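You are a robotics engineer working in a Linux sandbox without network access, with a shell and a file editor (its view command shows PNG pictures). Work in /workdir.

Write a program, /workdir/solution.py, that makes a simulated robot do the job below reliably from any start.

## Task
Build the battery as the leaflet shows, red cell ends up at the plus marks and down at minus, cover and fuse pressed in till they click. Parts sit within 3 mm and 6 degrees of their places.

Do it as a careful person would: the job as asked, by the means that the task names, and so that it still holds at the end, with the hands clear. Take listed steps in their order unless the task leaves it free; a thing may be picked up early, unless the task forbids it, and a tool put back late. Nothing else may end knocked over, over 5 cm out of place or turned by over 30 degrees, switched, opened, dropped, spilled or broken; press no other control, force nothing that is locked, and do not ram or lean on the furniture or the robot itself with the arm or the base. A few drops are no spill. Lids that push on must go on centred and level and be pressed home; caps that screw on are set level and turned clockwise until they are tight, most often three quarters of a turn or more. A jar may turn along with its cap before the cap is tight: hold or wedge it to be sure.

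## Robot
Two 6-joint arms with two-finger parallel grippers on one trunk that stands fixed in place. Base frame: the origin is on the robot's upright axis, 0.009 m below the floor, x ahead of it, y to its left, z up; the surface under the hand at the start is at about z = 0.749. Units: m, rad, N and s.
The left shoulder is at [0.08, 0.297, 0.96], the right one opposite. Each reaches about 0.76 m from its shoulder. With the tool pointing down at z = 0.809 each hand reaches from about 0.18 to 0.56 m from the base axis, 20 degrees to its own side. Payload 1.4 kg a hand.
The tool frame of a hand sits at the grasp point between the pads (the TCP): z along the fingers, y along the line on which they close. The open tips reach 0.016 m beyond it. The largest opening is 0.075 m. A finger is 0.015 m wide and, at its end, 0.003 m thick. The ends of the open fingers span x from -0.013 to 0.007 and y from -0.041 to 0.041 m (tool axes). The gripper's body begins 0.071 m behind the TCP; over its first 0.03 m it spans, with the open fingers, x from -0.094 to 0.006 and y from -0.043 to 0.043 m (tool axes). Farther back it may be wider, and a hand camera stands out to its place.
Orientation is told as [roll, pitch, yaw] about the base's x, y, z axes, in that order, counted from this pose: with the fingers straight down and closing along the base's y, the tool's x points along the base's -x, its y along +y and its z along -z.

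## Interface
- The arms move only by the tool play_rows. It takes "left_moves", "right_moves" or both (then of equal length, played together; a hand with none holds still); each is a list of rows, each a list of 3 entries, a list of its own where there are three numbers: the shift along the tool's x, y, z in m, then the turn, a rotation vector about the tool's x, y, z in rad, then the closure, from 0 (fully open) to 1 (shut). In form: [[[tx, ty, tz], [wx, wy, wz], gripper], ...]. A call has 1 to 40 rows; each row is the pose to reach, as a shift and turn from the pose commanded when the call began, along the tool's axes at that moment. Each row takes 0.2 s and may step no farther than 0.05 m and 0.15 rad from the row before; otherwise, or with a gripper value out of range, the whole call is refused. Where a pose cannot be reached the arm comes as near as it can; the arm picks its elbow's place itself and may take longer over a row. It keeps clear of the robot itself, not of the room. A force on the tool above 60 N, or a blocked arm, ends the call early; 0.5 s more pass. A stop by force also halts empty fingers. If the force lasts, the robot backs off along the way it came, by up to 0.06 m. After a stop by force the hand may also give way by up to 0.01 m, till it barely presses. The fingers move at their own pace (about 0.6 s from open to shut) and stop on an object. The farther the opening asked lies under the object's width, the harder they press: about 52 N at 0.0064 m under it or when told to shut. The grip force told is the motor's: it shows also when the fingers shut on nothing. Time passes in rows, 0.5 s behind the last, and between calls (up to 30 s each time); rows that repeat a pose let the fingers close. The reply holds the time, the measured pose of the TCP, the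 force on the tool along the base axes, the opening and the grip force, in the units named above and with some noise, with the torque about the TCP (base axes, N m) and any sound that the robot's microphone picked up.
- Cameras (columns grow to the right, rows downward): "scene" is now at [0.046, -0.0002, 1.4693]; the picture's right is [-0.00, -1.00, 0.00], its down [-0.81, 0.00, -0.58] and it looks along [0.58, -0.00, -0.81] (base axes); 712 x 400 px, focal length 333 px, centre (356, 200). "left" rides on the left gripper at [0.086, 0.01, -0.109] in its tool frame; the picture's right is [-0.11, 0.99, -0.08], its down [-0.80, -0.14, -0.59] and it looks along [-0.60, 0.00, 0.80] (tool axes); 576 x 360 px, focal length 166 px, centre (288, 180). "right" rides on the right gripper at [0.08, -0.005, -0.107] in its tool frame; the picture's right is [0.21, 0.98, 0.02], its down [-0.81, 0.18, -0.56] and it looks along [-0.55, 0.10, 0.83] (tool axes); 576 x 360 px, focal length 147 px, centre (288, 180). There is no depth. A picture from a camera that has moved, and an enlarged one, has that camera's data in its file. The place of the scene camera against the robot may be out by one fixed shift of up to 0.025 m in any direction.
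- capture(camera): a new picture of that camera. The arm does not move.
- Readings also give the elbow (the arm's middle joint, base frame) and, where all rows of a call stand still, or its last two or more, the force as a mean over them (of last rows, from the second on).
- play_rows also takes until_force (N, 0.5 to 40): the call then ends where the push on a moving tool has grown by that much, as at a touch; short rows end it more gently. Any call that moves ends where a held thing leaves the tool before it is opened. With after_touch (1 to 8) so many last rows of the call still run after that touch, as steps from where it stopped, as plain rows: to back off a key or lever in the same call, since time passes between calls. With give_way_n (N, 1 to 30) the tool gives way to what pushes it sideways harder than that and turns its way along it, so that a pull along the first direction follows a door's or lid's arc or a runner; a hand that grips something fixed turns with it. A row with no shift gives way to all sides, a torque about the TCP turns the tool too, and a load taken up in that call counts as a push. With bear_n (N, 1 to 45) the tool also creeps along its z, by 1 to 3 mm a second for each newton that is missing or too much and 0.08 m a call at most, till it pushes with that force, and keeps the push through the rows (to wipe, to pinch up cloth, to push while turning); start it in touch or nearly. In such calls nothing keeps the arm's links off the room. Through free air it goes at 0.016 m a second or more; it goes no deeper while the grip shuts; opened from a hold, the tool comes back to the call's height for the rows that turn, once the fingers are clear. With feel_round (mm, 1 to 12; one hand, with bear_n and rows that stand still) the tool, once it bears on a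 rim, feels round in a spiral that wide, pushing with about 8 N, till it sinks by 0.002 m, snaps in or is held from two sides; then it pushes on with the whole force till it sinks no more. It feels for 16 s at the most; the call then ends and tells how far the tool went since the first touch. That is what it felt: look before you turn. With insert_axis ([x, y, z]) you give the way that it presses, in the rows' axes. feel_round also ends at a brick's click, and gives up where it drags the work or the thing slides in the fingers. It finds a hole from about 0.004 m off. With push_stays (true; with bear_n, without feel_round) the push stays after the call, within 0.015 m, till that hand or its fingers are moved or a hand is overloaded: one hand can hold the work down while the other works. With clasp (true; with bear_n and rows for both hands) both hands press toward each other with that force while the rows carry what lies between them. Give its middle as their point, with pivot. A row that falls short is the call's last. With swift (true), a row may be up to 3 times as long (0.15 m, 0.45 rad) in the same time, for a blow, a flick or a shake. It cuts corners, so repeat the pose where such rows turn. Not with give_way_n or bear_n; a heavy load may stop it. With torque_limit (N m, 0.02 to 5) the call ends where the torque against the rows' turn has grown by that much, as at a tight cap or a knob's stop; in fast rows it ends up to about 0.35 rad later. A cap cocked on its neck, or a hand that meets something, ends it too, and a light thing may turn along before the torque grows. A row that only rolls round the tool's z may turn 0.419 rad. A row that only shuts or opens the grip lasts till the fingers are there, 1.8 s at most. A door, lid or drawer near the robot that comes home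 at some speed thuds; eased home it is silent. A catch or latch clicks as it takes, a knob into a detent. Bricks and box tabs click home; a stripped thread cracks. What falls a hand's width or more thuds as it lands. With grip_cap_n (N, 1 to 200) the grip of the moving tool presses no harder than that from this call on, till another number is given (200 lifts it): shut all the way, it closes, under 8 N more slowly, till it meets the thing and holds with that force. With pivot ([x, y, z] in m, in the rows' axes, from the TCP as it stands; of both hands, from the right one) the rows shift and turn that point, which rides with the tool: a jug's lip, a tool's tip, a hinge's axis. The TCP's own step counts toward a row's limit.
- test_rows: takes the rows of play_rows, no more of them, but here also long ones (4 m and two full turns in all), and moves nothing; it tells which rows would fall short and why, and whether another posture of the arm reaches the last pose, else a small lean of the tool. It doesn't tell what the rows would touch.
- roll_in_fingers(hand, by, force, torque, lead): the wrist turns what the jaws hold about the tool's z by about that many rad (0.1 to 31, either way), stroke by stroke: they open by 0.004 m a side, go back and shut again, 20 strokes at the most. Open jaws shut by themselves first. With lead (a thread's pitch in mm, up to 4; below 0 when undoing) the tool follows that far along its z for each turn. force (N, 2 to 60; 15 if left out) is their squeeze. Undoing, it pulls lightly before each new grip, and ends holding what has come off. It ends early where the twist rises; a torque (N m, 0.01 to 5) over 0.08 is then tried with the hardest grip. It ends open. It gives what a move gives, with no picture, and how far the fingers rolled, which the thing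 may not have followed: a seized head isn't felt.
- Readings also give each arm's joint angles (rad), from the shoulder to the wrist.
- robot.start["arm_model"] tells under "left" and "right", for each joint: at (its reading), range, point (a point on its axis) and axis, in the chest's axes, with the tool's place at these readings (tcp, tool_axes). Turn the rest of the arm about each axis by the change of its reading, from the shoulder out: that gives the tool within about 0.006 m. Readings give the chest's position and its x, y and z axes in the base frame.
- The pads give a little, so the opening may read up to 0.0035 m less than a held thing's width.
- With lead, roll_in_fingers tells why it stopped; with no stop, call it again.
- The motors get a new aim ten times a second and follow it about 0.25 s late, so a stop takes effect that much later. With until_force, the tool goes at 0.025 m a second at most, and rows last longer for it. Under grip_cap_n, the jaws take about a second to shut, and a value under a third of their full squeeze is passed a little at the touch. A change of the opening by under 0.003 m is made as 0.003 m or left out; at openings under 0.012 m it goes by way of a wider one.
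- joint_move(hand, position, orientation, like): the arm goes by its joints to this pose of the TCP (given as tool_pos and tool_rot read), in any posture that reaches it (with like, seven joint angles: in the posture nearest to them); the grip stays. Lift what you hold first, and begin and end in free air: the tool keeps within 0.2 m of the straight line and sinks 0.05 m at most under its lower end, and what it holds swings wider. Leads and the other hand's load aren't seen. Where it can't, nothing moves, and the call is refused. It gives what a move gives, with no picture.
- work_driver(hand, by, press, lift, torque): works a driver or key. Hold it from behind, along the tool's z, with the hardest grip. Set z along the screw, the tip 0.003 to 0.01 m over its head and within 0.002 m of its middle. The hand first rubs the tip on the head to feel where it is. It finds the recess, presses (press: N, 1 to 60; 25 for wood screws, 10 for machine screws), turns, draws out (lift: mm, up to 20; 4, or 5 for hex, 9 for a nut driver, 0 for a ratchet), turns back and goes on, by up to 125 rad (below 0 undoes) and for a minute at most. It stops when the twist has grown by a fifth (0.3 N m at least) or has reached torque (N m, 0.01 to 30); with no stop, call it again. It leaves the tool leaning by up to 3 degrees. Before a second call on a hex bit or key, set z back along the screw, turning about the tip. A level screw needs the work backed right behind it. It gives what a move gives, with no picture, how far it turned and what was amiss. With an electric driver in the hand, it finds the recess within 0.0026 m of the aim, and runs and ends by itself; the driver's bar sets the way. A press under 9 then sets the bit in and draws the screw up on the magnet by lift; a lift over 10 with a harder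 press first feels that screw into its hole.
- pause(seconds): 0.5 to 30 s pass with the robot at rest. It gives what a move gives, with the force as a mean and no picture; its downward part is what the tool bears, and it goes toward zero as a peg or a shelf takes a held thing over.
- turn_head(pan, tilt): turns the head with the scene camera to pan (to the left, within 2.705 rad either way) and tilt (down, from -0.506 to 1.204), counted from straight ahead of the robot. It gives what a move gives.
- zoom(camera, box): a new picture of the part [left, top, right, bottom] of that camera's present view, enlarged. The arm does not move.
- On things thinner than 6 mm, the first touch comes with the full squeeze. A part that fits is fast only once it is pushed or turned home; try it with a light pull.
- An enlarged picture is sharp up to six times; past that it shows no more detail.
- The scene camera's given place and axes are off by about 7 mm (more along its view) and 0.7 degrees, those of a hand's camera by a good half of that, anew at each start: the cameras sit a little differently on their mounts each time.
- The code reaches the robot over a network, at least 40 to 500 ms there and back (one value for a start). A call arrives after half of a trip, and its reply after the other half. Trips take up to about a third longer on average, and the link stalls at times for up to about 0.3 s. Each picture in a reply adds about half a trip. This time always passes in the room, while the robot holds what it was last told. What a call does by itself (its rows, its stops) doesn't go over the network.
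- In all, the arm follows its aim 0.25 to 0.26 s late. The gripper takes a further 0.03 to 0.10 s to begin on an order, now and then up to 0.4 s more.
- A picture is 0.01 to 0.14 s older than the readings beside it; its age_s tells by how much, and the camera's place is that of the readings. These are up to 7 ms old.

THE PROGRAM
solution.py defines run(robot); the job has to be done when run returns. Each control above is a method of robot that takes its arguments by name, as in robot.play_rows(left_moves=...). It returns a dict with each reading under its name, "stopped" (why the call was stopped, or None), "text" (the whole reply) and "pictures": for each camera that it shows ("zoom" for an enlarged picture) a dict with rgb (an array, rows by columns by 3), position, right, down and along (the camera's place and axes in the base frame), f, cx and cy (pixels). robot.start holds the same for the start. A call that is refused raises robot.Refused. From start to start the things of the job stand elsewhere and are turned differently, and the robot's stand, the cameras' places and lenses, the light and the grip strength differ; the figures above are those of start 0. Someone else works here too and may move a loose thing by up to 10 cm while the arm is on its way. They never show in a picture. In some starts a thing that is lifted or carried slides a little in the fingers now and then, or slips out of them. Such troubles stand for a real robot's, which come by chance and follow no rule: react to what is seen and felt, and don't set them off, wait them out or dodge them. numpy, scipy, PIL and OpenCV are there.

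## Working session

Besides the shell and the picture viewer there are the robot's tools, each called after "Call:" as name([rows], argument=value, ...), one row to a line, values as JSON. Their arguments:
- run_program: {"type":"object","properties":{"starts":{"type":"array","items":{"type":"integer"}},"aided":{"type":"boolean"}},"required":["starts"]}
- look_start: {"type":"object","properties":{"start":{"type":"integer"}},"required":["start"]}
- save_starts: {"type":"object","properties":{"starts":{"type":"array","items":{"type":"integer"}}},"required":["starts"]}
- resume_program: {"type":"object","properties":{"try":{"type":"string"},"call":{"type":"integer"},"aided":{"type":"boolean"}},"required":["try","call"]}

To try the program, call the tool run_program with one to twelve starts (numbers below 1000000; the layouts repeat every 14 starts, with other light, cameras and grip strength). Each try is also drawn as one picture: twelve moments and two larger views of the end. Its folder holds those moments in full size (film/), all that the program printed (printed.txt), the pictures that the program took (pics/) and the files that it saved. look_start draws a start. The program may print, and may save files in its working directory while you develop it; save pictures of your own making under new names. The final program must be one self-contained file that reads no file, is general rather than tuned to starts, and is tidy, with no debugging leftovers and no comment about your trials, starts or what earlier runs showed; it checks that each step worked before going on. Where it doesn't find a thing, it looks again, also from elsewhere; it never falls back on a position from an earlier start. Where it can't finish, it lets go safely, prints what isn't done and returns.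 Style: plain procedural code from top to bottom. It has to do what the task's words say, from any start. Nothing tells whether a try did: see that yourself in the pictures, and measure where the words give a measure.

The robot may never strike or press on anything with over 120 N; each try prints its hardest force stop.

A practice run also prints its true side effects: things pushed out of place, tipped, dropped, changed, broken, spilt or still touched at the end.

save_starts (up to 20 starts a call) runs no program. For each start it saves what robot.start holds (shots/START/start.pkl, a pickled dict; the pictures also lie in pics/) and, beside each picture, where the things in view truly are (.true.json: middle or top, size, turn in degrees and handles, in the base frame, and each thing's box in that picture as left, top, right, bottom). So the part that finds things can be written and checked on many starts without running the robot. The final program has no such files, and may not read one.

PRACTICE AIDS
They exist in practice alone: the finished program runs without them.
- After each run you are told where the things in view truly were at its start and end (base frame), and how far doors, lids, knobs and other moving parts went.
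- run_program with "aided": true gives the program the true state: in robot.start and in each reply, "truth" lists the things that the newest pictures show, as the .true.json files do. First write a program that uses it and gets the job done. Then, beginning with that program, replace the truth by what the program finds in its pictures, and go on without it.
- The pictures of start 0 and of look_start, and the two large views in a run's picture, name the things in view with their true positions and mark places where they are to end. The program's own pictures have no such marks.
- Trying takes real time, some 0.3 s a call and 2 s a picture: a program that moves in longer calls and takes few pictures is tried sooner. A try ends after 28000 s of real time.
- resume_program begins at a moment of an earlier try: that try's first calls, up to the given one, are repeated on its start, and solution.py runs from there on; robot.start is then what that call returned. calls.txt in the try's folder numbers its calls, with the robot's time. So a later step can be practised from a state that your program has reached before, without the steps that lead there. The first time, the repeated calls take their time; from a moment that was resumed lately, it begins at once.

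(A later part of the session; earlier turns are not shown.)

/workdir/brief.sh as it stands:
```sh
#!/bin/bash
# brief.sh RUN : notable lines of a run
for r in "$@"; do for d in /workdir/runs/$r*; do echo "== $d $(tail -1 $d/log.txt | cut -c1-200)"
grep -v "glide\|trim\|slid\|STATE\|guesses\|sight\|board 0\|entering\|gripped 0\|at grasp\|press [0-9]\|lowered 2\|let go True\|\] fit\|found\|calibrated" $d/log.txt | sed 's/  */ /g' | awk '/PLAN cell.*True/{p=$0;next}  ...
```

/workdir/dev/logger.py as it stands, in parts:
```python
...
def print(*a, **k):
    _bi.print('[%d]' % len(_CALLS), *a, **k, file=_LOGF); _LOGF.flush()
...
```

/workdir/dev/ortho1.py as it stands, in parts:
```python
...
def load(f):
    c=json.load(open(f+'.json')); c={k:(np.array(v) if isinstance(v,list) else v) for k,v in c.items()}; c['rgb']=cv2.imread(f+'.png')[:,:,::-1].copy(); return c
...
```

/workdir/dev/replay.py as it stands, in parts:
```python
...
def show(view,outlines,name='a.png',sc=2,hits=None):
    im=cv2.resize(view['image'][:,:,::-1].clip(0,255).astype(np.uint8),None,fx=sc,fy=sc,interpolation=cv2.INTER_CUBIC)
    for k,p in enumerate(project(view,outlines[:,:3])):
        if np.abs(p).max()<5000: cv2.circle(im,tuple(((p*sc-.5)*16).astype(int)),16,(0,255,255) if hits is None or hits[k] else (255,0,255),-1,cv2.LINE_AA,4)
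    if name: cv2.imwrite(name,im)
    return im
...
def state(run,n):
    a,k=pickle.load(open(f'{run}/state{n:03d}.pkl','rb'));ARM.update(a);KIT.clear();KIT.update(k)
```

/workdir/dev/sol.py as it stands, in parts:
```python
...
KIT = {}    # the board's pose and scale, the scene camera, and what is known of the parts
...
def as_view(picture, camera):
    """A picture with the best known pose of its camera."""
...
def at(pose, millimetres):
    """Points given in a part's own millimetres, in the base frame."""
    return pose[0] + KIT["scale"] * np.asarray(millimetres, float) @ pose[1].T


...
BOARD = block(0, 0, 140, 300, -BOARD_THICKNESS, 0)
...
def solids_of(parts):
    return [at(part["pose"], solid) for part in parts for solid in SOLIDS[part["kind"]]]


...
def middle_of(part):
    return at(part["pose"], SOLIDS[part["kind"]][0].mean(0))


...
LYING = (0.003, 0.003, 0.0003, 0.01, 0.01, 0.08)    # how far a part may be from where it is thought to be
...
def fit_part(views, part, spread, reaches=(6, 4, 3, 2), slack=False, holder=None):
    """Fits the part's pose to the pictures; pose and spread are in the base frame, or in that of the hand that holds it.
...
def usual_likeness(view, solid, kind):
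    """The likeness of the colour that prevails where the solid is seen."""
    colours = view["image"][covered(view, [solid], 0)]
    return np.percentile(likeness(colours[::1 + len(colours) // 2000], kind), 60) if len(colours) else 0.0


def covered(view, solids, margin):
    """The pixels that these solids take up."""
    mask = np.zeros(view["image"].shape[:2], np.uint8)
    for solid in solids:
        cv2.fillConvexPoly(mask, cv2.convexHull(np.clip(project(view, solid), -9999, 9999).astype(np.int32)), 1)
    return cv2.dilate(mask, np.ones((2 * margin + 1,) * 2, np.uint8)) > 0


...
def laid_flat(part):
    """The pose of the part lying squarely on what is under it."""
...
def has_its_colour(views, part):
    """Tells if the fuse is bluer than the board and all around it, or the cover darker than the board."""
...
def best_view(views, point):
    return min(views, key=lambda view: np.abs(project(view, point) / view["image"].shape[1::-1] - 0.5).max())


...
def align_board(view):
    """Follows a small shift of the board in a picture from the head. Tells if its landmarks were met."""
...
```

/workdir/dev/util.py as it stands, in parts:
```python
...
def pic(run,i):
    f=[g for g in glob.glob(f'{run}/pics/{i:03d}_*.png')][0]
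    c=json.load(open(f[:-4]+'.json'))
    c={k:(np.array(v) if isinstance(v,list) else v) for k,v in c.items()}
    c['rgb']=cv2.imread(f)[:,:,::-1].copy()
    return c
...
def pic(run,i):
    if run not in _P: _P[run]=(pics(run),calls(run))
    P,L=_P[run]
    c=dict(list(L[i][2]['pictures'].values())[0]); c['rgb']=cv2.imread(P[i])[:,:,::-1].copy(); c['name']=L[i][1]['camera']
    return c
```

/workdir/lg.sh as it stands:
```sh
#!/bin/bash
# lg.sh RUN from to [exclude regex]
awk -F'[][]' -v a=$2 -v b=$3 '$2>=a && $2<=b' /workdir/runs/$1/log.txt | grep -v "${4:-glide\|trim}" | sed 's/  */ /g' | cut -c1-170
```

```bash
cd /workdir && ./lg.sh 029_start102 0 135 "glide\|trim\|slide" | head -70; ls runs/029_start102 | grep state
```

```text
[6] board 0
[6] board 0.8473967684021544
[9] found spacer [ -33. -185. 13.] [0. 0. 1.] 177 5 0.23
[9] found contact board [ 53. -179. 5.] [-0. -0. 1.] 232 0 0.26
[9] found cell [-21. 105. 32.] [-0. -0. -1.] 59 3 0.39
[9] found cell [-21. 155. 32.] [ 0. 0. -1.] 61 1 0.42
[9] found cell [-86. 216. 32.] [-0. 0. 1.] 72 10 0.32
[9] found cell [-22. 205. 32.] [-0. 0. 1.] 56 14 0.27
[9] found cell [-67. 180. 32.] [ 0. -0. -1.] 57 5 0.38
[9] found cell [-123. 227. 32.] [ 0. 0. -1.] 80 10 0.19
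[9] found cell [-111. 155. 32.] [ 0. 0. -1.] 47 15 0.3
[9] found cell [-118. 44. 32.] [0. 0. 1.] 69 22 0.16
[9] found cell [-72. 46. 32.] [-0. 0. 1.] 68 13 0.0
[9] found cell [-94. 267. 32.] [ 0. -0. 1.] 54 26 0.0
[43] sight left 0.22
[43] sight left 0.93
[43] sight left 0.89
[43] sight left 0.22
[43] sight left 0.84
[43] sight left 0.39
[43] sight right 0.9
[43] sight right 0.85
[43] sight right 0.85
[43] sight right 0.82
[43] sight right 0.87
[43] sight right 0.85
[43] sighting errors [1. 2. 3. 1. 2. 1. 1. 3. 2.]
[43] calibrated [ 0.5635 -0.0027 0.7492] 2.85 1.029 [ 2 0 0 107 -19 -30 0 2 0 -5 0 2 2 -3 4] [ 1 0 0 -17 -11 81 -1 -1 0 0 4 2 2 -8 -9]
[43] sight left 0.71
[43] sight left 0.93
[43] sight left 0.89
[43] sight left 0.76
[43] sight left 0.82
[43] sight left 0.67
[43] sight right 0.9
[43] sight right 0.85
[43] sight right 0.84
[43] sight right 0.82
[43] sight right 0.86
[43] sight right 0.85
[43] sighting errors [2. 2. 2. 3. 3. 3. 1. 2. 1. 1. 3. 1.]
[43] calibrated [ 0.5635 -0.003 0.7495] 2.89 1.0278 [ 0 0 0 105 -27 -32 0 2 0 -5 0 2 5 1 4] [ 2 0 0 -17 -11 80 0 -1 0 0 4 2 3 -8 -9]
[43] STATE start
[48] found cover [ 88. 175. 26.] [ 0.2 -0.98 -0.01] 304 58 0.51
[48] found fuse [-153. -168. -6.] [-0. 0. -1.] 142 5 0.11
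[48] PLAN fuse right 4.2 False 0 31 0.016 [-153. -168. 7.] [ -95. -240. 19.]
[51] fit fuse s71/74 s140/148 r65/74 r16/16 moved [-0.1 -0. -0.2] [ 0.5 0.7 -2. ] [-2. 4. 2. -9. -2. -2.]
[55] at grasp [ 1.5 -1.5 1.6]
[56] gripped 0.0143 0.0155 [ 1.5 -1.2 1.6]
[61] slid [0. 0. 1.] -3.4
[61] fit fuse s37/48 s26/31 l21/27 l218/250 r34/46 r2/2 moved [-0.1 2.1 0.4] [-0.2 1.5 0.3] grip change [ 0.3 -0.1 1.1] [ 2. 1. -0. -4. -5. -1.]
[96] board 0.9400386847195358
[96] BOARD [2.3 2.9 0. ] [ 0. 0. -0.3]
[120] sight left 0.92
[120] sight left 0.81
[120] sight left 0.71
[120] sight left 0.85
[120] sight left 0.88
[120] sight left 0.87
[120] sight right 0.65
[120] sight right 0.85
[120] sight right 0.85
[120] sight right 0.87
[120] sight right 0.86
[120] sight right 0.86
[120] sighting errors [2. 2. 3. 3. 3. 2. 2. 3. 4. 2. 4. 2. 1. 2. 2. 1. 2. 1. 3. 1. 3. 2. 3. 1.]
[120] calibrated [ 0.3806 -0.01 0.7501] 2.75 1.0262 [ -3 0 0 104 -26 -34 -1 1 0 -5 0 1 4 3 2] [ 4 0 1 -17 -11 81 0 -2 0 0 5 2 4 -8 -8]
[121] STATE 0
[124] lost cover [ 88. 176. 26.]
[126] PLAN cell left 2.2 True 0 13 0.018 [-22. 205. 32.] [11. 22. 37.]
state043.pkl
state121.pkl
state158.pkl
state214.pkl
state248.pkl
state290.pkl
state326.pkl
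state359.pkl
state395.pkl
state426.pkl
state460.pkl
state499.pkl
state531.pkl
state564.pkl
state585.pkl
state606.pkl
state627.pkl
```

```bash
cd /workdir && cat src/3_vision.py src/5_shapes.py; cat dev/util.py
```

```text
# ---------------------------------------------------------------- cameras and edges

def camera_pose(picture):
    axes = np.c_[picture["right"], picture["down"], picture["along"]]
    return np.array(picture["position"], float), Rotation.from_matrix(axes).as_matrix()


def nudged(pose, x):
    """The pose shifted by x[:3] and turned about itself by x[3:6]."""
    return pose[0] + x[:3], turn(x[3:6]) @ pose[1]


def hand_camera(hand, pose):
    return compose(pose, nudged(ARM[hand]["mount"], ARM[hand]["errors"][9:]))


def project(view, points):
    d = (np.asarray(points, float) - view["pose"][0]) @ view["pose"][1]
    return view["centre"] + view["f"] * d[..., :2] / np.maximum(d[..., 2:], 1e-4)


def on_level(view, pixels, z):
    """Where the rays of these pixels meet the height z."""
    flat = (np.asarray(pixels, float) - view["centre"]) / view["f"]
    rays = np.concatenate([flat, np.ones_like(flat[..., :1])], -1) @ view["pose"][1].T
    return view["pose"][0] + rays * (z - view["pose"][0][2]) / np.minimum(rays[..., 2:], -1e-3)


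def as_view(picture, camera):
    """A picture with the best known pose of its camera."""
    view = {"camera": camera, "f": picture["f"], "centre": np.array([picture["cx"], picture["cy"]]),
            "image": cv2.GaussianBlur(picture["rgb"].astype(np.float32), (0, 0), 0.8)}
    if camera == "scene":
        view["pose"] = KIT["camera"]
    else:
        view["q"] = ARM[camera]["q"] = inverse(camera, compose(camera_pose(picture), invert(ARM[camera]["mount"])))
        view["pose"] = hand_camera(camera, true_pose(camera))
    return view


def whole_view(camera, pose=None):
    if camera == "scene":
        return {"pose": KIT["camera"], "f": KIT["f"], "centre": np.array([356.0, 200.0])}
    return {"pose": hand_camera(camera, pose or true_pose(camera)), "f": ARM[camera]["f"], "centre": np.array([288.0, 180.0])}


def look(robot, camera, points):
    """An enlarged picture that holds the given points."""
    view = whole_view(camera)
    size = 2 * view["centre"]
    pixels = project(view, points)
    half = size / 2 * min(1.0, max(1 / 6, *(np.ptp(pixels, axis=0) / size)))
    middle = np.clip((pixels.min(0) + pixels.max(0)) / 2, half, size - half)
    box = [int(round(c)) for c in (*(middle - half), *(middle + half))]
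    return as_view(robot.zoom(camera=camera, box=box)["pictures"]["zoom"], camera)


def look_at(robot, camera, point, detail=2.2):
    """A picture around the point, with about so many pixels to the millimetre."""
    view = whole_view(camera)
    span = view["pose"][1][:, :2] @ view["centre"] / (1000 * detail)
    return look(robot, camera, [point - span, point + span])


def sample(image, pixels):
    at = (pixels - 0.5).astype(np.float32)
    return cv2.remap(image, at[..., 0], at[..., 1], cv2.INTER_LINEAR, borderMode=cv2.BORDER_REPLICATE)


def in_picture(view, pixels, border=2):
    return np.all((pixels > border) & (pixels < np.array(view["image"].shape[1::-1]) - border), axis=-1)


# An outline has a row for each of its points: place, direction (the inside is on its left), and how the
# colour changes from inside to outside (zeros where any change will do).

def circle(x, y, z, radius, n=16, change=(0, 0, 0)):
    a = (np.arange(n) + 0.5) * 2 * np.pi / n
    return np.c_[x + radius * np.cos(a), y + radius * np.sin(a), np.full(n, z), -np.sin(a), np.cos(a), np.zeros(n),
                 np.tile(change, (n, 1))]


def line(a, b, step=4.0, change=(0, 0, 0)):
    a, b = np.array(a, float), np.array(b, float)
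    n = max(2, int(norm(b - a) / step))
    return np.c_[a + np.outer((np.arange(n) + 0.5) / n, b - a), np.tile(np.r_[unit(b - a), change], (n, 1))]


def rectangle(x, y, z, dx, dy, step=4.0, change=(0, 0, 0)):
    c = [(x + dx, y - dy, z), (x + dx, y + dy, z), (x - dx, y + dy, z), (x - dx, y - dy, z)]
    return np.vstack([line(c[i], c[(i + 1) % 4], step, change) for i in range(4)])


def at(pose, millimetres):
    """Points given in a part's own millimetres, in the base frame."""
    return pose[0] + KIT["scale"] * np.asarray(millimetres, float) @ pose[1].T


def within(pose, points):
    """Points of the base frame, in a part's own millimetres."""
    return (points - pose[0]) @ pose[1] / KIT["scale"]


def corners(low, high):
    return np.array(list(itertools.product(*zip(low, high))), float)


def placed(outline, pose):
    return np.c_[at(pose, outline[:, :3]), outline[:, 3:6] @ pose[1].T, outline[:, 6:]]


def traced(view, outline):
    """The outline in the picture: its pixels, and the directions along it and outward across it."""
    pixels = project(view, outline[:, :3])
    along = project(view, outline[:, :3] + 1e-4 * outline[:, 3:6]) - pixels
    along /= np.linalg.norm(along, axis=1, keepdims=True) + 1e-12
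    return pixels, along, np.c_[-along[:, 1], along[:, 0]]


def contrast(view, outline, pixels, across):
    """How plainly, from 0 to 1, the outline's edges show at these pixels."""
    slope = sample(view["image"], pixels + across) - sample(view["image"], pixels - across)
    return np.clip(np.where(outline[:, 6:].any(1), (slope * outline[:, 6:]).sum(-1), np.abs(slope).mean(-1)) / 20, 0, 1)


def best_shift(view, outline, reach):
    """The shift in the picture, within reach, that lays the whole outline best on edges."""
    if len(outline) < 12:
        return np.zeros(2)
    pixels, _, across = traced(view, outline)
    shifts = np.array(list(itertools.product(np.linspace(-reach, reach, 2 * int(reach / 1.35) + 1), repeat=2)))
    scores = contrast(view, outline, pixels + shifts[:, None], 1.5 * across).sum(1)
    return shifts[np.argmax((scores + 3) * (1 - 0.15 * (shifts ** 2).sum(1) / reach ** 2))]


def find_edges(view, outline, seen, reach):
    """Searches across the outline. Gives the edge pixels, their normals and how well each was seen."""
    pixels, along, across = traced(view, outline)
    if reach > 8:
        pixels, reach = pixels + best_shift(view, outline[seen & in_picture(view, pixels)], reach), 5
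    offsets = np.arange(-reach - 1.5, reach + 1.6, 0.5)
    grid = pixels[:, None] + offsets[None, :, None] * across[:, None]
    profile = sum(sample(view["image"], grid + k * along[:, None]) for k in (-1.2, 0, 1.2)) / 3
    slope, offsets, change = profile[:, 2:] - profile[:, :-2], offsets[1:-1], outline[:, 6:9]
    slope = np.where(change.any(1)[:, None], np.einsum("nok,nk->no", slope, change), np.linalg.norm(slope, axis=2) / 1.7)
    peaks = (slope[:, 1:-1] >= slope[:, :-2]) & (slope[:, 1:-1] > slope[:, 2:])
    score = np.sqrt(np.maximum(slope[:, 1:-1] * peaks - 1.0, 0)) * np.exp(-0.5 * (offsets[1:-1] / (0.8 * reach)) ** 2)
    k, i = score.argmax(1) + 1, np.arange(len(outline))
    a, b, c = slope[i, k - 1], slope[i, k], slope[i, k + 1]
    found = offsets[k] + 0.25 * np.clip((a - c) / np.minimum(a - 2 * b + c, -1e-6), -1, 1)
    weight = np.clip((b - 1.5) / 5.0, 0, 1) * (score.max(1) > 0) * in_picture(view, pixels)
    return pixels + found[:, None] * across, across, weight


def fit_edges(model, spread, reaches=(6, 4, 3, 2), start=None):
    """Finds the x, expected within spread of zero, at which model(x) lies on the pictures' edges.

    model(x) lists (view, outline, which of its points can be seen). Gives x, its covariance, which
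    points are in sight and which lie on an edge.
    """
    spread = np.array(spread, float)
    x = np.zeros(len(spread)) if start is None else np.array(start, float)
    for reach in reaches:
        parts = model(x)
        edges = [find_edges(*part, reach) for part in parts]
        shown = np.concatenate([seen & in_picture(view, project(view, outline[:, :3])) for view, outline, seen in parts])
        weight = np.concatenate([e[2] for e in edges]) * shown

        def misses(y):
            return np.concatenate([((project(view, outline[:, :3]) - e[0]) * e[1]).sum(1)
                                   for (view, outline, _), e in zip(model(y), edges)])

        miss = misses(x)
        J = np.stack([(misses(x + d) - miss) / 1e-3 for d in np.diag(spread * 1e-3)], 1)
        step = np.zeros(len(x))
        for width in (1.2, 0.8, 0.5, 0.4, 0.4):
            w = weight / (1 + ((miss + J @ step) / (width * reach)) ** 2) ** 2
            H = J.T @ (J * w[:, None]) + np.eye(len(x))
            step = -np.linalg.solve(H, J.T @ (w * miss) + x / spread)
        x = x + step * spread
    hits = (np.abs(miss + J @ step) < 0.5 * reach) & (weight > 0.2)
    KIT["last_fit"] = (model(x), shown, hits)  # DEV
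    return x, np.linalg.inv(H) * np.outer(spread, spread), shown, hits


# ---------------------------------------------------------------- shapes

# A part's y runs along the battery and its z points up as it is built in; a cell's z points to its red end.

def prism(x, y, radius, low, high):
    return np.vstack([circle(x, y, z, radius, 12)[:, :3] for z in (low, high)])


def block(x, y, dx, dy, low, high):
    return corners((x - dx, y - dy, low), (x + dx, y + dy, high))


BOARD_THICKNESS, HANDLE_V, HANDLE_TOP = 12.0, 289.0, 36.0
COVER_TOP, SOCKET_TOP = 69.5, 77.5
BOARD = block(0, 0, 140, 300, -BOARD_THICKNESS, 0)
FIXTURES = ([block(0, 0, 23.5, 56.5, 0, BASE_TOP), block(0, 0, 26.5, 59.5, 0, 17.5), block(0, 0, 33, 66, 0, 6),
             block(0, 64, 8, 5, 0, 14), block(-100, -180, 6, 13, 0, 8), BOARD]
            + [block(0, v, 58, 5, HANDLE_TOP - 8, HANDLE_TOP) for v in (-HANDLE_V, HANDLE_V)]
            + [block(u, v, 25, 4, 0, 8) for u in (-20, 70) for v in (-146, -234)]
            + [prism(u, v + 50 * k, 14, 0, 14) for u, v, n in ((-110, 105, 4), (-65, 130, 3), (-20, 105, 3)) for k in range(n)])
SOLIDS = {"cell": [prism(0, 0, 9, -32.2, 32.2)],
          "spacer": [block(0, 0, 23.5, 56.5, 0, 10.5), prism(0, 33, 2, 10.5, 17.5), prism(0, -33, 2, 10.5, 17.5)],
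          "contact board": [block(0, 0, 21, 54, 0, 1.6), block(0, 0, 8, 16, 1.6, 10.6)],
          "cover": [block(0, 0, 26.5, 59.5, 0, COVER_TOP), block(0, 0, 6.15, 13.1, COVER_TOP, SOCKET_TOP)],
          "fuse": [block(0, 0, 2.3, 9.4, 7, 18.9), block(0, 4.8, 0.45, 2.6, 0, 7), block(0, -4.8, 0.45, 2.6, 0, 7)]}
# For each kind: the height of its origin when built in, and how much higher it begins to engage,
# clears all that is built before it, and is in far enough to be let go.
SEATS = {"cell": (36.6, 21.9, 65.0, 17.0), "spacer": (61.5, 8.0, 8.0, 3.5), "contact board": (72.0, 7.0, 7.0, 3.5),
         "cover": (18.0, 54.0, 66.0, 5.0), "fuse": (88.5, 7.0, 7.0, 6.4)}
TEAL, ORANGE, GREEN, BLUE = np.array([[-0.7, 0.7, 0], [0.8, -0.4, -0.4], [-0.5, 1, -0.5], [-0.4, -0.4, 0.8]])
ANY = np.zeros(3)


def outward(outline, eye, middle):
    """Turns the outline's directions so that, seen from the eye, the middle is on its inside."""
    sign = np.sign((np.cross(outline[:, 3:6], eye - outline[:, :3]) * (outline[:, :3] - middle)).sum(1))
    return np.c_[outline[:, :3], outline[:, 3:6] * sign[:, None], outline[:, 6:]]


def block_outline(solid, eye, step, change, creases=0, bevel=0.0):
    """The block's silhouette, and its inner edges with so many steps from point to point."""
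    ends, lines = (solid.min(0) + bevel, solid.max(0) - bevel), []
    facing = eye < ends[0], eye > ends[1]
    for axis, i, j in itertools.product(range(3), (0, 1), (0, 1)):
        a, b = (axis + 1) % 3, (axis + 2) % 3
        points, out = np.array(ends), np.zeros(3)
        points[:, a], points[:, b], out[a], out[b] = ends[i][a], ends[j][b], 2 * i - 1, 2 * j - 1
        across = np.cross(np.eye(3)[axis], eye - points[0])
        if facing[i][a] != facing[j][b]:
            lines.append(line(*(points + bevel * unit(across * (across @ out))), step, change))
        elif creases and facing[i][a]:
            lines.append(line(*(points + bevel * unit(out)), creases * step))
    return outward(np.vstack(lines), eye, solid.mean(0))


def cell_outline(eye):
    near_end, edge = np.sign(eye[2]), np.arccos(9 / max(norm(eye[:2]), 10))
    lines = []
    for side in (-1, 1):
        x, y, _ = rz(heading(eye) + side * edge) @ [9, 0, 0]
        lines += [line((x, y, -31), (x, y, 24), 3, -TEAL), line((x, y, 25), (x, y, 31.5), 3, TEAL)]
        rim = circle(0, 0, 32.25 * side, 8.75, 24, TEAL * side)
        toward = rim[:, :2] @ eye[:2] > 0
        lines.append(rim[~toward if side == near_end and abs(eye[2]) > 32.5 else toward])
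    band = circle(0, 0, 24.5, 9, 24, -TEAL)
    disc = circle(0, 0, 32.5 * near_end, 4.0 if near_end > 0 else 7.2, 16, -TEAL * near_end)
    return np.vstack([outward(np.vstack(lines), eye, np.zeros(3)), outward(disc, eye, (0, 0, 32.5 * near_end)),
                      outward(band[band[:, :2] @ unit(eye[:2]) > 2], eye, (0, 0, -1000))])


def part_outline(part, eye):
    """The edges that the part shows to an eye at this place in its own frame."""
    kind, solids = part["kind"], SOLIDS[part["kind"]]
    if kind == "cell":
        return cell_outline(eye)
    if kind == "spacer":
        return np.vstack([block_outline(solids[0], eye, 4, -ORANGE)]
                         + [circle(u, v, 10.5, 6.15, 10, (1, 0, -0.5)) for u, v in POCKETS])
    if kind == "contact board":
        return np.vstack([block_outline(solids[0], eye, 3, -GREEN), block_outline(solids[1], eye, 3, (0, 1, 0))]
                         + [rectangle(u, v, 1.7, 3.8, 8.2, 5, GREEN) for u in (-14.6, 14.6) for v in range(-40, 41, 20)])
    if kind == "cover":
        outline = np.vstack([block_outline(solids[0], eye, 4, ANY, 1.5, 1.5), block_outline(solids[1], eye, 2, ANY, 1),
                             rectangle(0, 0, SOCKET_TOP, 2.0, 9.0, 2, BRIGHTER)])
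        on_ledge = np.abs(within(KIT["board"], at(part["pose"], outline[:, :3])) - SEATS[kind][0] * UP) < (30, 63, 4)
        return outline[~on_ledge.all(1)]
    metal = (-1, 0, 0.5) if 0 < within(KIT["board"], part["pose"][0])[2] < 5 else ANY
    return np.vstack([block_outline(solids[0], eye, 1.5, -BLUE)] + [block_outline(s, eye, 1.5, metal) for s in solids[1:]])


def solids_of(parts):
    return [at(part["pose"], solid) for part in parts for solid in SOLIDS[part["kind"]]]


def fixtures(sunk=0.0):
    return [at(KIT["board"], solid - sunk * UP) for solid in FIXTURES]


def others(part):
    return [other for other in KIT["loose"] + KIT["built"] if other is not part]


def built(kind):
    return [part for part in KIT["built"] if part["kind"] == kind]


def finger(side, opening, sections):
    return np.array([(x, side * (opening / 2 + y), z) for z, low, high, thick in sections for x in (low, high) for y in (0, thick)])


def gripper_solids(hand, opening):
    """The fingers, the body and the camera, in the tool's frame."""
    sections = [(TIP[2], -0.0065, 0.006, 0.003), (-0.012, -0.034, 0.007, 0.008), (-0.055, -0.095, 0.008, 0.024), (-0.075, -0.095, 0.008, 0.026)]
    camera, axes = ARM[hand]["mount"]
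    return ([finger(side, opening, piece) for piece in (sections[:2], sections[1:]) for side in (-1, 1)]
            + [corners((-0.095, -0.046, -0.18), (0.008, 0.046, -0.064)), camera + corners((-0.013, -0.013, -0.025), (0.013, 0.013, 0)) @ axes.T])


def hand_solids(hand, pose):
    return [pose[0] + solid @ pose[1].T for solid in gripper_solids(hand, ARM[hand]["width"])]


def arm_solids(hand, camera):
    """What of this arm can stand in the way of that camera."""
    q, solids = ARM[hand]["q"], hand_solids(hand, true_pose(hand))
    if camera == hand:
        return solids[:-1]
    joint = shoulder(hand)
    for length, angle in ((UPPER_ARM, q[1]), (FOREARM, q[1] + q[2] - CRANK), (WRIST, q[1:4].sum())):
        axes = rz(q[0]) @ ry(angle)
        solids.append(joint + corners((-0.045, -0.045, -0.04), (0.045, 0.045, length + 0.04)) @ axes.T)
        joint = joint + length * axes[:, 2]
    return solids


def hidden(eye, points, solids, behind=False):
    """Which points have one of the convex solids between them and the eye, or also behind them."""
    rays = eye - points
    rays /= np.linalg.norm(rays, axis=1, keepdims=True)
    out = np.zeros(len(points), bool)
    for solid in solids:
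        if np.linalg.norm(np.cross(solid.mean(0) - points, rays), axis=1).min() > norm(np.ptp(solid, axis=0)) * 0.7:
            continue
        hull = ConvexHull(solid)
        planes, bevel = hull.equations, max(2e-4, 0.008 * np.cbrt(hull.volume))
        rate = rays @ planes[:, :3].T + 1e-12
        t = -(points @ planes[:, :3].T + planes[:, 3] + bevel) / rate
        enter, leave = np.where(rate < 0, t, -1).max(1), np.where(rate > 0, t, 9).min(1)
        out |= (leave > enter) & (behind | (leave > 0)) & (enter < np.linalg.norm(eye - points, axis=1))
    return out


def middle_of(part):
    return at(part["pose"], SOLIDS[part["kind"]][0].mean(0))


def on_board(points):
    return np.all(np.abs(within(KIT["board"], points)[..., :2]) < (140, 300), axis=-1)


def over_battery(points, margin=0):
    return np.all(np.abs(within(KIT["board"], points)[..., :2]) < (26 + margin, 59 + margin), axis=-1)


def floor_height(points, in_pocket=False):
    """The height of the battery, the board or the table under these points."""
    battery = BASE_TOP - in_pocket * SEATS["cell"][1]
    for part in KIT["built"][len(POCKETS) - 1:]:
        battery = SEATS[part["kind"]][0] + SOLIDS[part["kind"]][0][:, 2].max()
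    return KIT["board"][0][2] + KIT["scale"] * (battery * over_battery(points) - BOARD_THICKNESS * ~on_board(points))


import pickle,glob,json,numpy as np,cv2,os
np.set_printoptions(precision=4,suppress=True,linewidth=200)
def calls(run):
    f=open(f'{run}/calls.pkl','rb');L=[]
    while True:
        try: L.append(pickle.load(f))
        except EOFError: return L
def pic(run,i):
    f=[g for g in glob.glob(f'{run}/pics/{i:03d}_*.png')][0]
    c=json.load(open(f[:-4]+'.json'))
    c={k:(np.array(v) if isinstance(v,list) else v) for k,v in c.items()}
    c['rgb']=cv2.imread(f)[:,:,::-1].copy()
    return c
def pics(run):
    """my call number -> file"""
    L=calls(run); F=sorted(glob.glob(f'{run}/pics/*.png'),key=lambda f:int(os.path.basename(f).split('_')[0]))
    idx=[i for i,c in enumerate(L) if i>0 and c[2]['pictures']]
    F=F[len(F)-len(idx):] if idx else []
    return dict(zip(idx,F))
_P={}
def pic(run,i):
    if run not in _P: _P[run]=(pics(run),calls(run))
    P,L=_P[run]
    c=dict(list(L[i][2]['pictures'].values())[0]); c['rgb']=cv2.imread(P[i])[:,:,::-1].copy(); c['name']=L[i][1]['camera']
    return c
```

```bash
cd /workdir && ./brief.sh 029_start102 | head -80; cat > dev/x.py <<'E'
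from replay import *
run='/workdir/runs/029_start102'
state(run,121)
V=[as_view(pic(run,i),'scene') for i in (122,123,124)]
print(align_board(V[0]))
p=[p for p in KIT['loose'] if p['kind']=='cover'][0]
p['pose']=laid_flat(p)
v=best_view(V,p['pose'][0])
pose,_,met,missed=fit_part([v],p,LYING,(5,4,3,3))
print(met,missed,has_its_colour(V,p),p['excess'])
m,shown,hits=KIT['last_fit']
show(v,m[0][1][shown],'/workdir/a.png',2,hits[shown])
E
cd dev && python3 x.py
```

```text
== /workdir/runs/029_start102 [659] Not done: 1 x cover to be built in; 1 x fuse to be built in.
[48] PLAN fuse right 4.2 False 0 31 0.016 [-153. -168. 7.] [ -95. -240. 19.]
[96] BOARD [2.3 2.9 0. ] [ 0. 0. -0.3]
[124] lost cover [ 88. 176. 26.]
[163] PLAN cell left 2.2 True 0 14 0.018 [-72. 46. 32.] [ 11. -22. 37.]
[189] lowered 1 [ 0.6 -0.7 -21. ] 0
[190] lowered 0 [ -0.2 -1.7 -18.7] 0
[190] The cell did not go in.
[253] PLAN cell left 2.9 True 0 35 0.018 [-22. 105. 32.] [11. -0. 37.]
[282] lowered 1 [-0.3 0.3 -7.6] 0
[283] lowered 0 [-0.3 -0.3 -7. ] 0
[465] PLAN cell left 3.5 True 0.013 23 0.018 [-124. 228. 32.] [-11. -22. 37.]
[491] lowered 1 [ -2.2 1.5 -20. ] 0.013
[492] lowered 0 [ -2. -1. -15.7] 0.013
[504] PLAN spacer right 3.0 True 0 2 0.048 [ -32. -186. 5.] [ 0. 0. 61.]
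[531] SEATED spacer [-0.5 -0.2 0.4] 0.1
[536] PLAN contact board right 3.2 True 0 9 0.016 [ 53. -179. 1.] [ 0. 0. 72.]
[564] SEATED contact board [-0.9 -0.5 0.1] 1.8
[588] lost cover [ 421. -529. 15.]
[609] lost cover [ 425. -524. 15.]
[630] lost cover [ 427. -524. 15.]
[659] BOARD [-2.3 -5.1 0. ] [0. 0. 0.5]
[659] Not done: 1 x cover to be built in; 1 x fuse to be built in.
True
195 39 False -0.121573925
```

View /workdir/a.png

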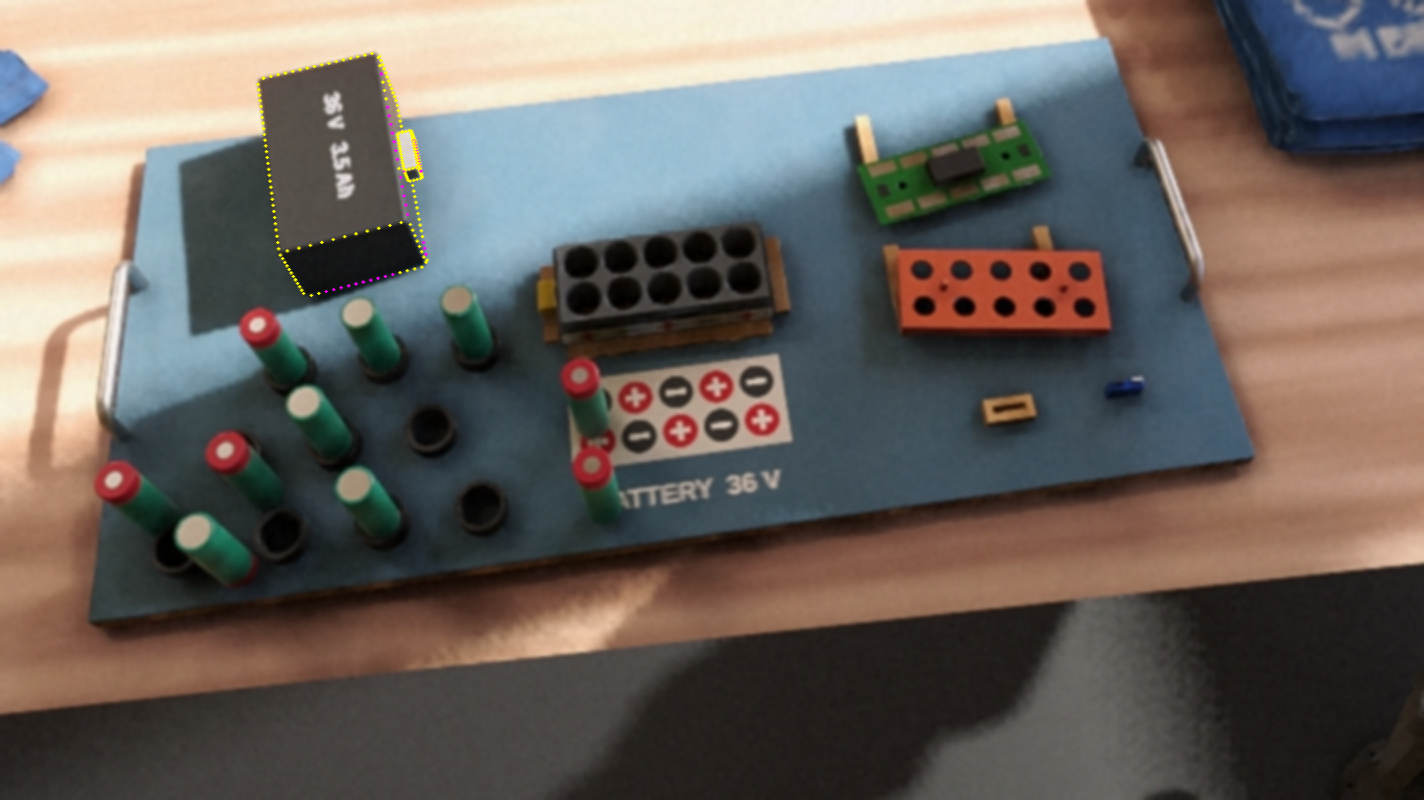

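```bash
cd /workdir && cat > dev/x.py <<'E'
from replay import *
run='/workdir/runs/029_start102'
state(run,121)
V=[as_view(pic(run,i),'scene') for i in (122,123,124)]
p=[p for p in KIT['loose'] if p['kind']=='cover'][0]
for v in V:
    for s in (solids_of([p])[0],at(KIT['board'],BOARD)):
        c=v['image'][covered(v,[s],0)]
        print(len(c), np.median(c,0) if len(c) else None, usual_likeness(v,s,'cover'))
print([v is best_view(V,middle_of(p)) for v in V])
cv2.imwrite('/workdir/a.png',np.vstack([np.hstack([V[1]['image'],V[0]['image']]),np.hstack([V[2]['image'],pic(run,570)['rgb'][:400,:712] if pic(run,570)['rgb'].shape[0]==400 else V[2]['image']])])[:,:,::-1])
E
cd dev && python3 x.py
```

```text
7806 [85.3075 78.8225 72.7942] -4.4322844
123421 [64.2338 76.8226 75.9591] -4.3120613
7146 [85.1216 78.885  72.767 ] -4.430959
92465 [63.9931 74.95   73.207 ] -4.2662616
199 [ 88.277  106.4005 115.634 ] -4.7110624
96973 [66.039  79.3366 87.0899] -4.440827
[True, False, False][ WARN:0@0.468] global loadsave.cpp:1063 imwrite_ Unsupported depth image for selected encoder is fallbacked to CV_8U.
```

View /workdir/a.png

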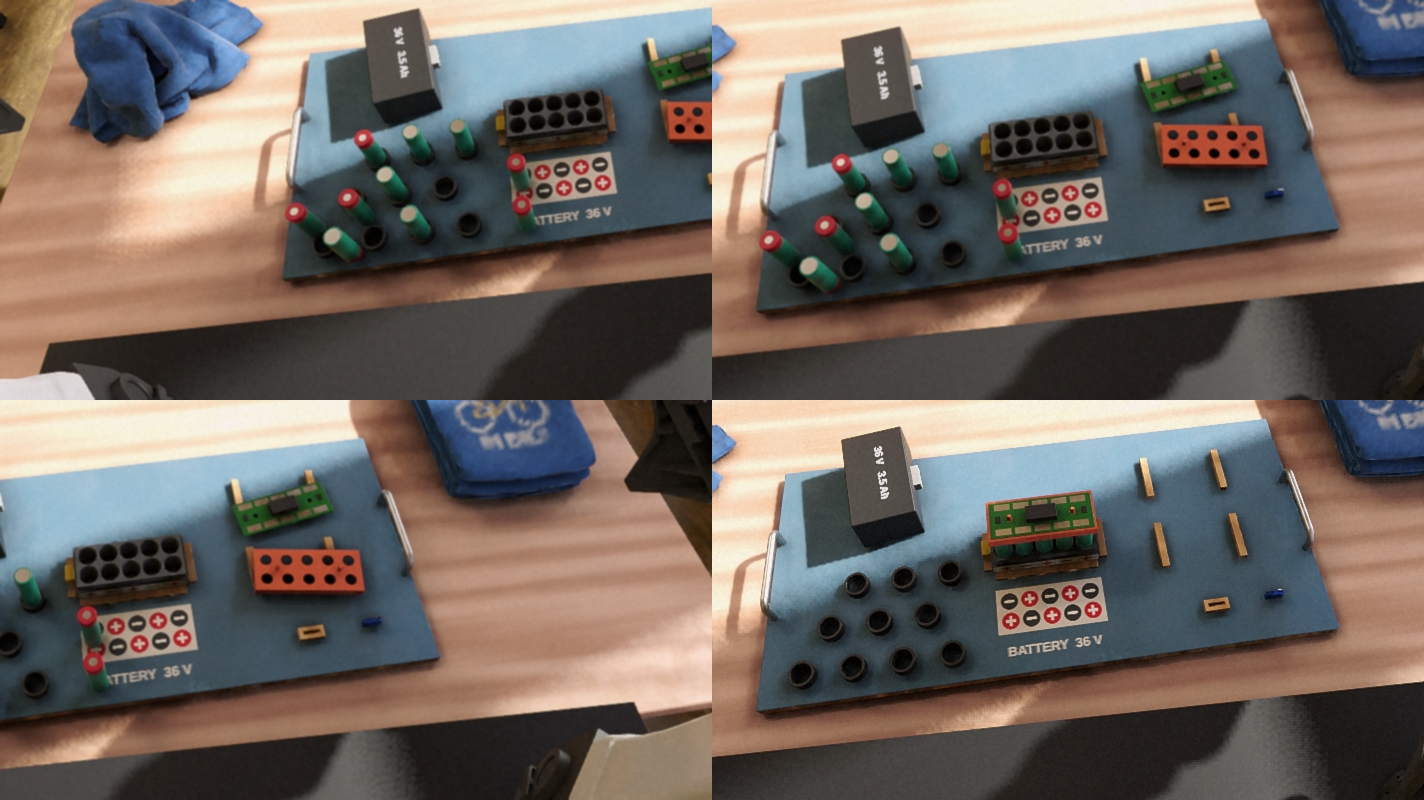

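```bash
cd /workdir && cat dev/t_find.py dev/mk_scenes.py; ls shots/4 shots/4/pics; python3 - <<'E'
import cv2,json
im=cv2.imread('/workdir/a.png')[:,:,::-1]
for x,y in ((880,470),(830,530),(950,680),(1000,470),(1280,560),(1100,650),(1000,700)): print(im[y-3:y+3,x-3:x+3].mean((0,1)).round())
t=json.load(open('/workdir/shots/4/pics/000_scene.true.json'))
print(str(t)[:900])
E
```

```text
from replay import *
import time
from multiprocessing import Pool
N={'cell':'battery cell','spacer':'cell spacer','contact board':'contact board','cover':'battery cover','fuse':'blade fuse'}
def one(run):
    sol.print=lambda *a: None
    A,K,V=pickle.load(open(run+'/scene.pkl','rb'));ARM.update(A);KIT.update(K)
    for v in V: v['image']=v['image'].astype(np.float32)
    t=time.time();seek_missing(V[:3],V[3:]);t=time.time()-t
    out=[];E=[]
    p,s,yaw=true_board(run);T=truth(run)
    for part in KIT['loose']:
        pts=np.vstack(SOLIDS[part['kind']]);c=within(KIT['board'],at(part['pose'],(pts.min(0)+pts.max(0))/2))
        e=min([norm(((np.array(x['centre'])-p)@rz(np.radians(yaw))/s*1000-c)[:2]) for x in T if x['name']==N[part['kind']]])
        sh=100*part['met']//(part['met']+part['missed'])
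        if part['kind']=='cell': E.append((e,sh,round(part['pose'][1][2,2]),part['excess']))
        else: out.append(f"{part['kind'][:3]}{'' if abs(part['pose'][1][2,2])>.9 else 'L'}{e:.0f}({sh},{part['excess']:.2f})")
    E=np.array(E)
    print(run[-7:],f'{t:.0f}s',len(E),'sum',E[:,2].sum(),'maxerr',E[:,0].max().round(1),'minshare',E[:,1].min(),E[:,3].min().round(2),*out,flush=True)
    pickle.dump(KIT['loose'],open(run+'/loose.pkl','wb'))
with Pool(2) as p: p.map(one,[r for r in RUNS if not sys.argv[1:] or r.split('start')[1] in sys.argv[1:]],1)
from replay import *
from multiprocessing import Pool
def one(run):
    sol.print=lambda *a: None
    L=begin(run);first={};views=[]
    for i,c in enumerate(L):
        if 'left_width' in c[2]: take_readings(c[2])
        if c[0]=='zoom' and c[1]['camera']!='scene' and i not in (12,14):
            h=c[1]['camera'];first[h]=first.get(h,0)+1
            if first[h] in (2,3): sight_fingertips(as_view(pic(run,i),h),h)
            else: views.append(as_view(pic(run,i),h))
    for reach in (90,40):
        for a in ARM.values(): a['sightings']=[]
        seen=[sight_label(v,reach) for v in views]; calibrate()
    take_readings(L[4][2])
    V=[as_view(pic(run,i),L[i][1]['camera']) for i in (8,7,9,12,14)]
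    ok=align_board(V[0]); align_hand(V[3]); align_hand(V[4])
    for v in V: v['image']=v['image'].astype(np.float16)
    KIT.pop('last_fit');pickle.dump((ARM,KIT,V),open(run+'/scene.pkl','wb')); p,s,yaw=true_board(run)
    print(run,[len(a['sightings']) for a in ARM.values()],ok,round(KIT['scale']*1000/s,4),((KIT['board'][0]-p)*1000).round(1),round(np.degrees(heading(KIT['board'][1][:,0]))-yaw,1),flush=True)
with Pool(2) as p: p.map(one,RUNS,1)
shots/4:
pics
start.pkl

shots/4/pics:
000_left.json
000_left.png
000_left.true.json
000_right.json
000_right.png
000_right.true.json
000_scene.json
000_scene.png
000_scene.true.json
[94. 88. 83.]
[58. 68. 67.]
[52. 62. 65.]
[163. 195. 213.]
[ 67.  88. 102.]
[63. 81. 90.]
[140.  97.  75.]
{'time_s': 0.0, 'things': [{'name': 'battery cell', 'centre': [0.441, 0.034, 0.783], 'size': [0.019, 0.019, 0.067], 'yaw': -91.0, 'tilt': 0, 'foot_top_z': [0.75, 0.817], 'box': [342, 222, 351, 242]}, {'name': 'battery cell', 'centre': [0.442, 0.149, 0.783], 'size': [0.019, 0.019, 0.067], 'yaw': 138.0, 'tilt': 180, 'foot_top_z': [0.75, 0.817], 'box': [294, 221, 305, 239]}, {'name': 'battery cell', 'centre': [0.426, 0.224, 0.783], 'size': [0.019, 0.019, 0.067], 'yaw': -42.0, 'tilt': 180, 'foot_top_z': [0.75, 0.817], 'box': [261, 226, 275, 246]}, {'name': 'battery cell', 'centre': [0.456, 0.266, 0.783], 'size': [0.019, 0.019, 0.067], 'yaw': 61.0, 'tilt': 0, 'foot_top_z': [0.75, 0.817], 'box': [248, 215, 261, 234]}, {'name': 'battery cell', 'centre': [0.488, 0.039, 0.783], 'size': [0.019, 0.019, 0.067], 'yaw': 176.0, 'tilt': 0, 'foot_top_z': [0.75, 0.817], 'box': [341, 205, 349, 223]}, {'nam
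```

```bash
cd /workdir && cat > dev/x.py <<'E'
import cv2,json,numpy as np
R=[]
for s in range(54):
    im=cv2.imread(f'/workdir/shots/{s}/pics/000_scene.png')[:,:,::-1].astype(float)
    T=json.load(open(f'/workdir/shots/{s}/pics/000_scene.true.json'))['things']
    def px(n,k):
        l,t,r,b=[x for x in T if x['name']==n][0]['box'];w,h=r-l,b-t
        return im[int(t+k*h):int(b-k*h),int(l+k*w):int(r-k*w)].reshape(-1,3)
    c,b=px('battery cover',.25),px('battery kit board',.12)
    l,t,r,bb=[x for x in T if x['name']=='battery kit board'][0]['box']
    tb=im[bb+5:bb+30,l+30:r-30].reshape(-1,3)
    ch=lambda c:np.median((c[:,2]-c[:,0])/(c[:,2]+c[:,0]+24))
    R.append([s,np.median(c.max(1)),*np.percentile(b.max(1),[40,90]),np.median(tb.max(1)),100*ch(c),100*ch(b),100*ch(tb),100*(ch(c)-ch(b))])
np.set_printoptions(linewidth=200,suppress=True)
R=np.array(R).round().astype(int)
for r in R.T: print(' '.join('%3d'%x for x in r))
E
python3 dev/x.py
```

```text
Traceback (most recent call last):
  File "/workdir/dev/x.py", line 9, in <module>
    c,b=px('battery cover',.25),px('battery kit board',.12)
                                ~~^^^^^^^^^^^^^^^^^^^^^^^^^
  File "/workdir/dev/x.py", line 7, in px
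    l,t,r,b=[x for x in T if x['name']==n][0]['box'];w,h=r-l,b-t
            ~~~~~~~~~~~~~~~~~~~~~~~~~~~~~~^^^
IndexError: list index out of range
```

```bash
cd /workdir && sed -i "s/^    def px(n,k):/    if not {'battery cover','battery kit board'}<={x['name'] for x in T}: continue\n    def px(n,k):/" dev/x.py && python3 dev/x.py
```

```text
  5  10  11  12  13  16  21  23  24  26  32  37  39  42  43  44  45  52
 40  52  47  69  33  46  29  58  37  70  57  83  40  50  40  46  44  63
 57  81  58  87  31  57  35  75  57  67  62  54  42  50  37  49  40  98
148 203 163 223 104 142 100 166 138 238 168 203 106 191 122 160  98 205
172 209 154 196 154 166 164 153 167 255 182 191 180 201 184 208 158 178
 -2   2   2  14 -11  -3  -6   5  -2   1  -2  -3  -6  -2  -8   1 -12  -1
  2   4   5  18  -7  -1   0   7   5   3   0  -1   4  -7  -6   1  -3   6
-30 -16 -18  -6 -40 -21 -23 -15 -24 -11 -23 -14 -30 -11 -29 -16 -29 -26
 -4  -1  -2  -4  -4  -3  -6  -2  -7  -2  -2  -2 -10   5  -1   0  -8  -7
```

```bash
cd /workdir && cat > dev/x.py <<'E'
import cv2,json,numpy as np
I=[]
for s in (13,32,39,42,43,45):
    im=cv2.imread(f'/workdir/shots/{s}/pics/000_scene.png')
    T=json.load(open(f'/workdir/shots/{s}/pics/000_scene.true.json'))['things']
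    l,t,r,b=[x for x in T if x['name']=='battery kit board'][0]['box'];print(l,t,r,b)
    x,y=(l+r)//2,(t+b)//2
    I.append(cv2.resize(im[y-80:y+80,x-150:x+150],None,fx=1.6,fy=1.6,interpolation=cv2.INTER_CUBIC))
cv2.imwrite('/workdir/a.png',np.vstack([np.hstack(I[:3]),np.hstack(I[3:])]))
E
python3 dev/x.py
```

```text
279 137 529 255
314 126 512 232
261 149 509 252
290 162 510 253
264 168 479 252
258 154 487 240
```

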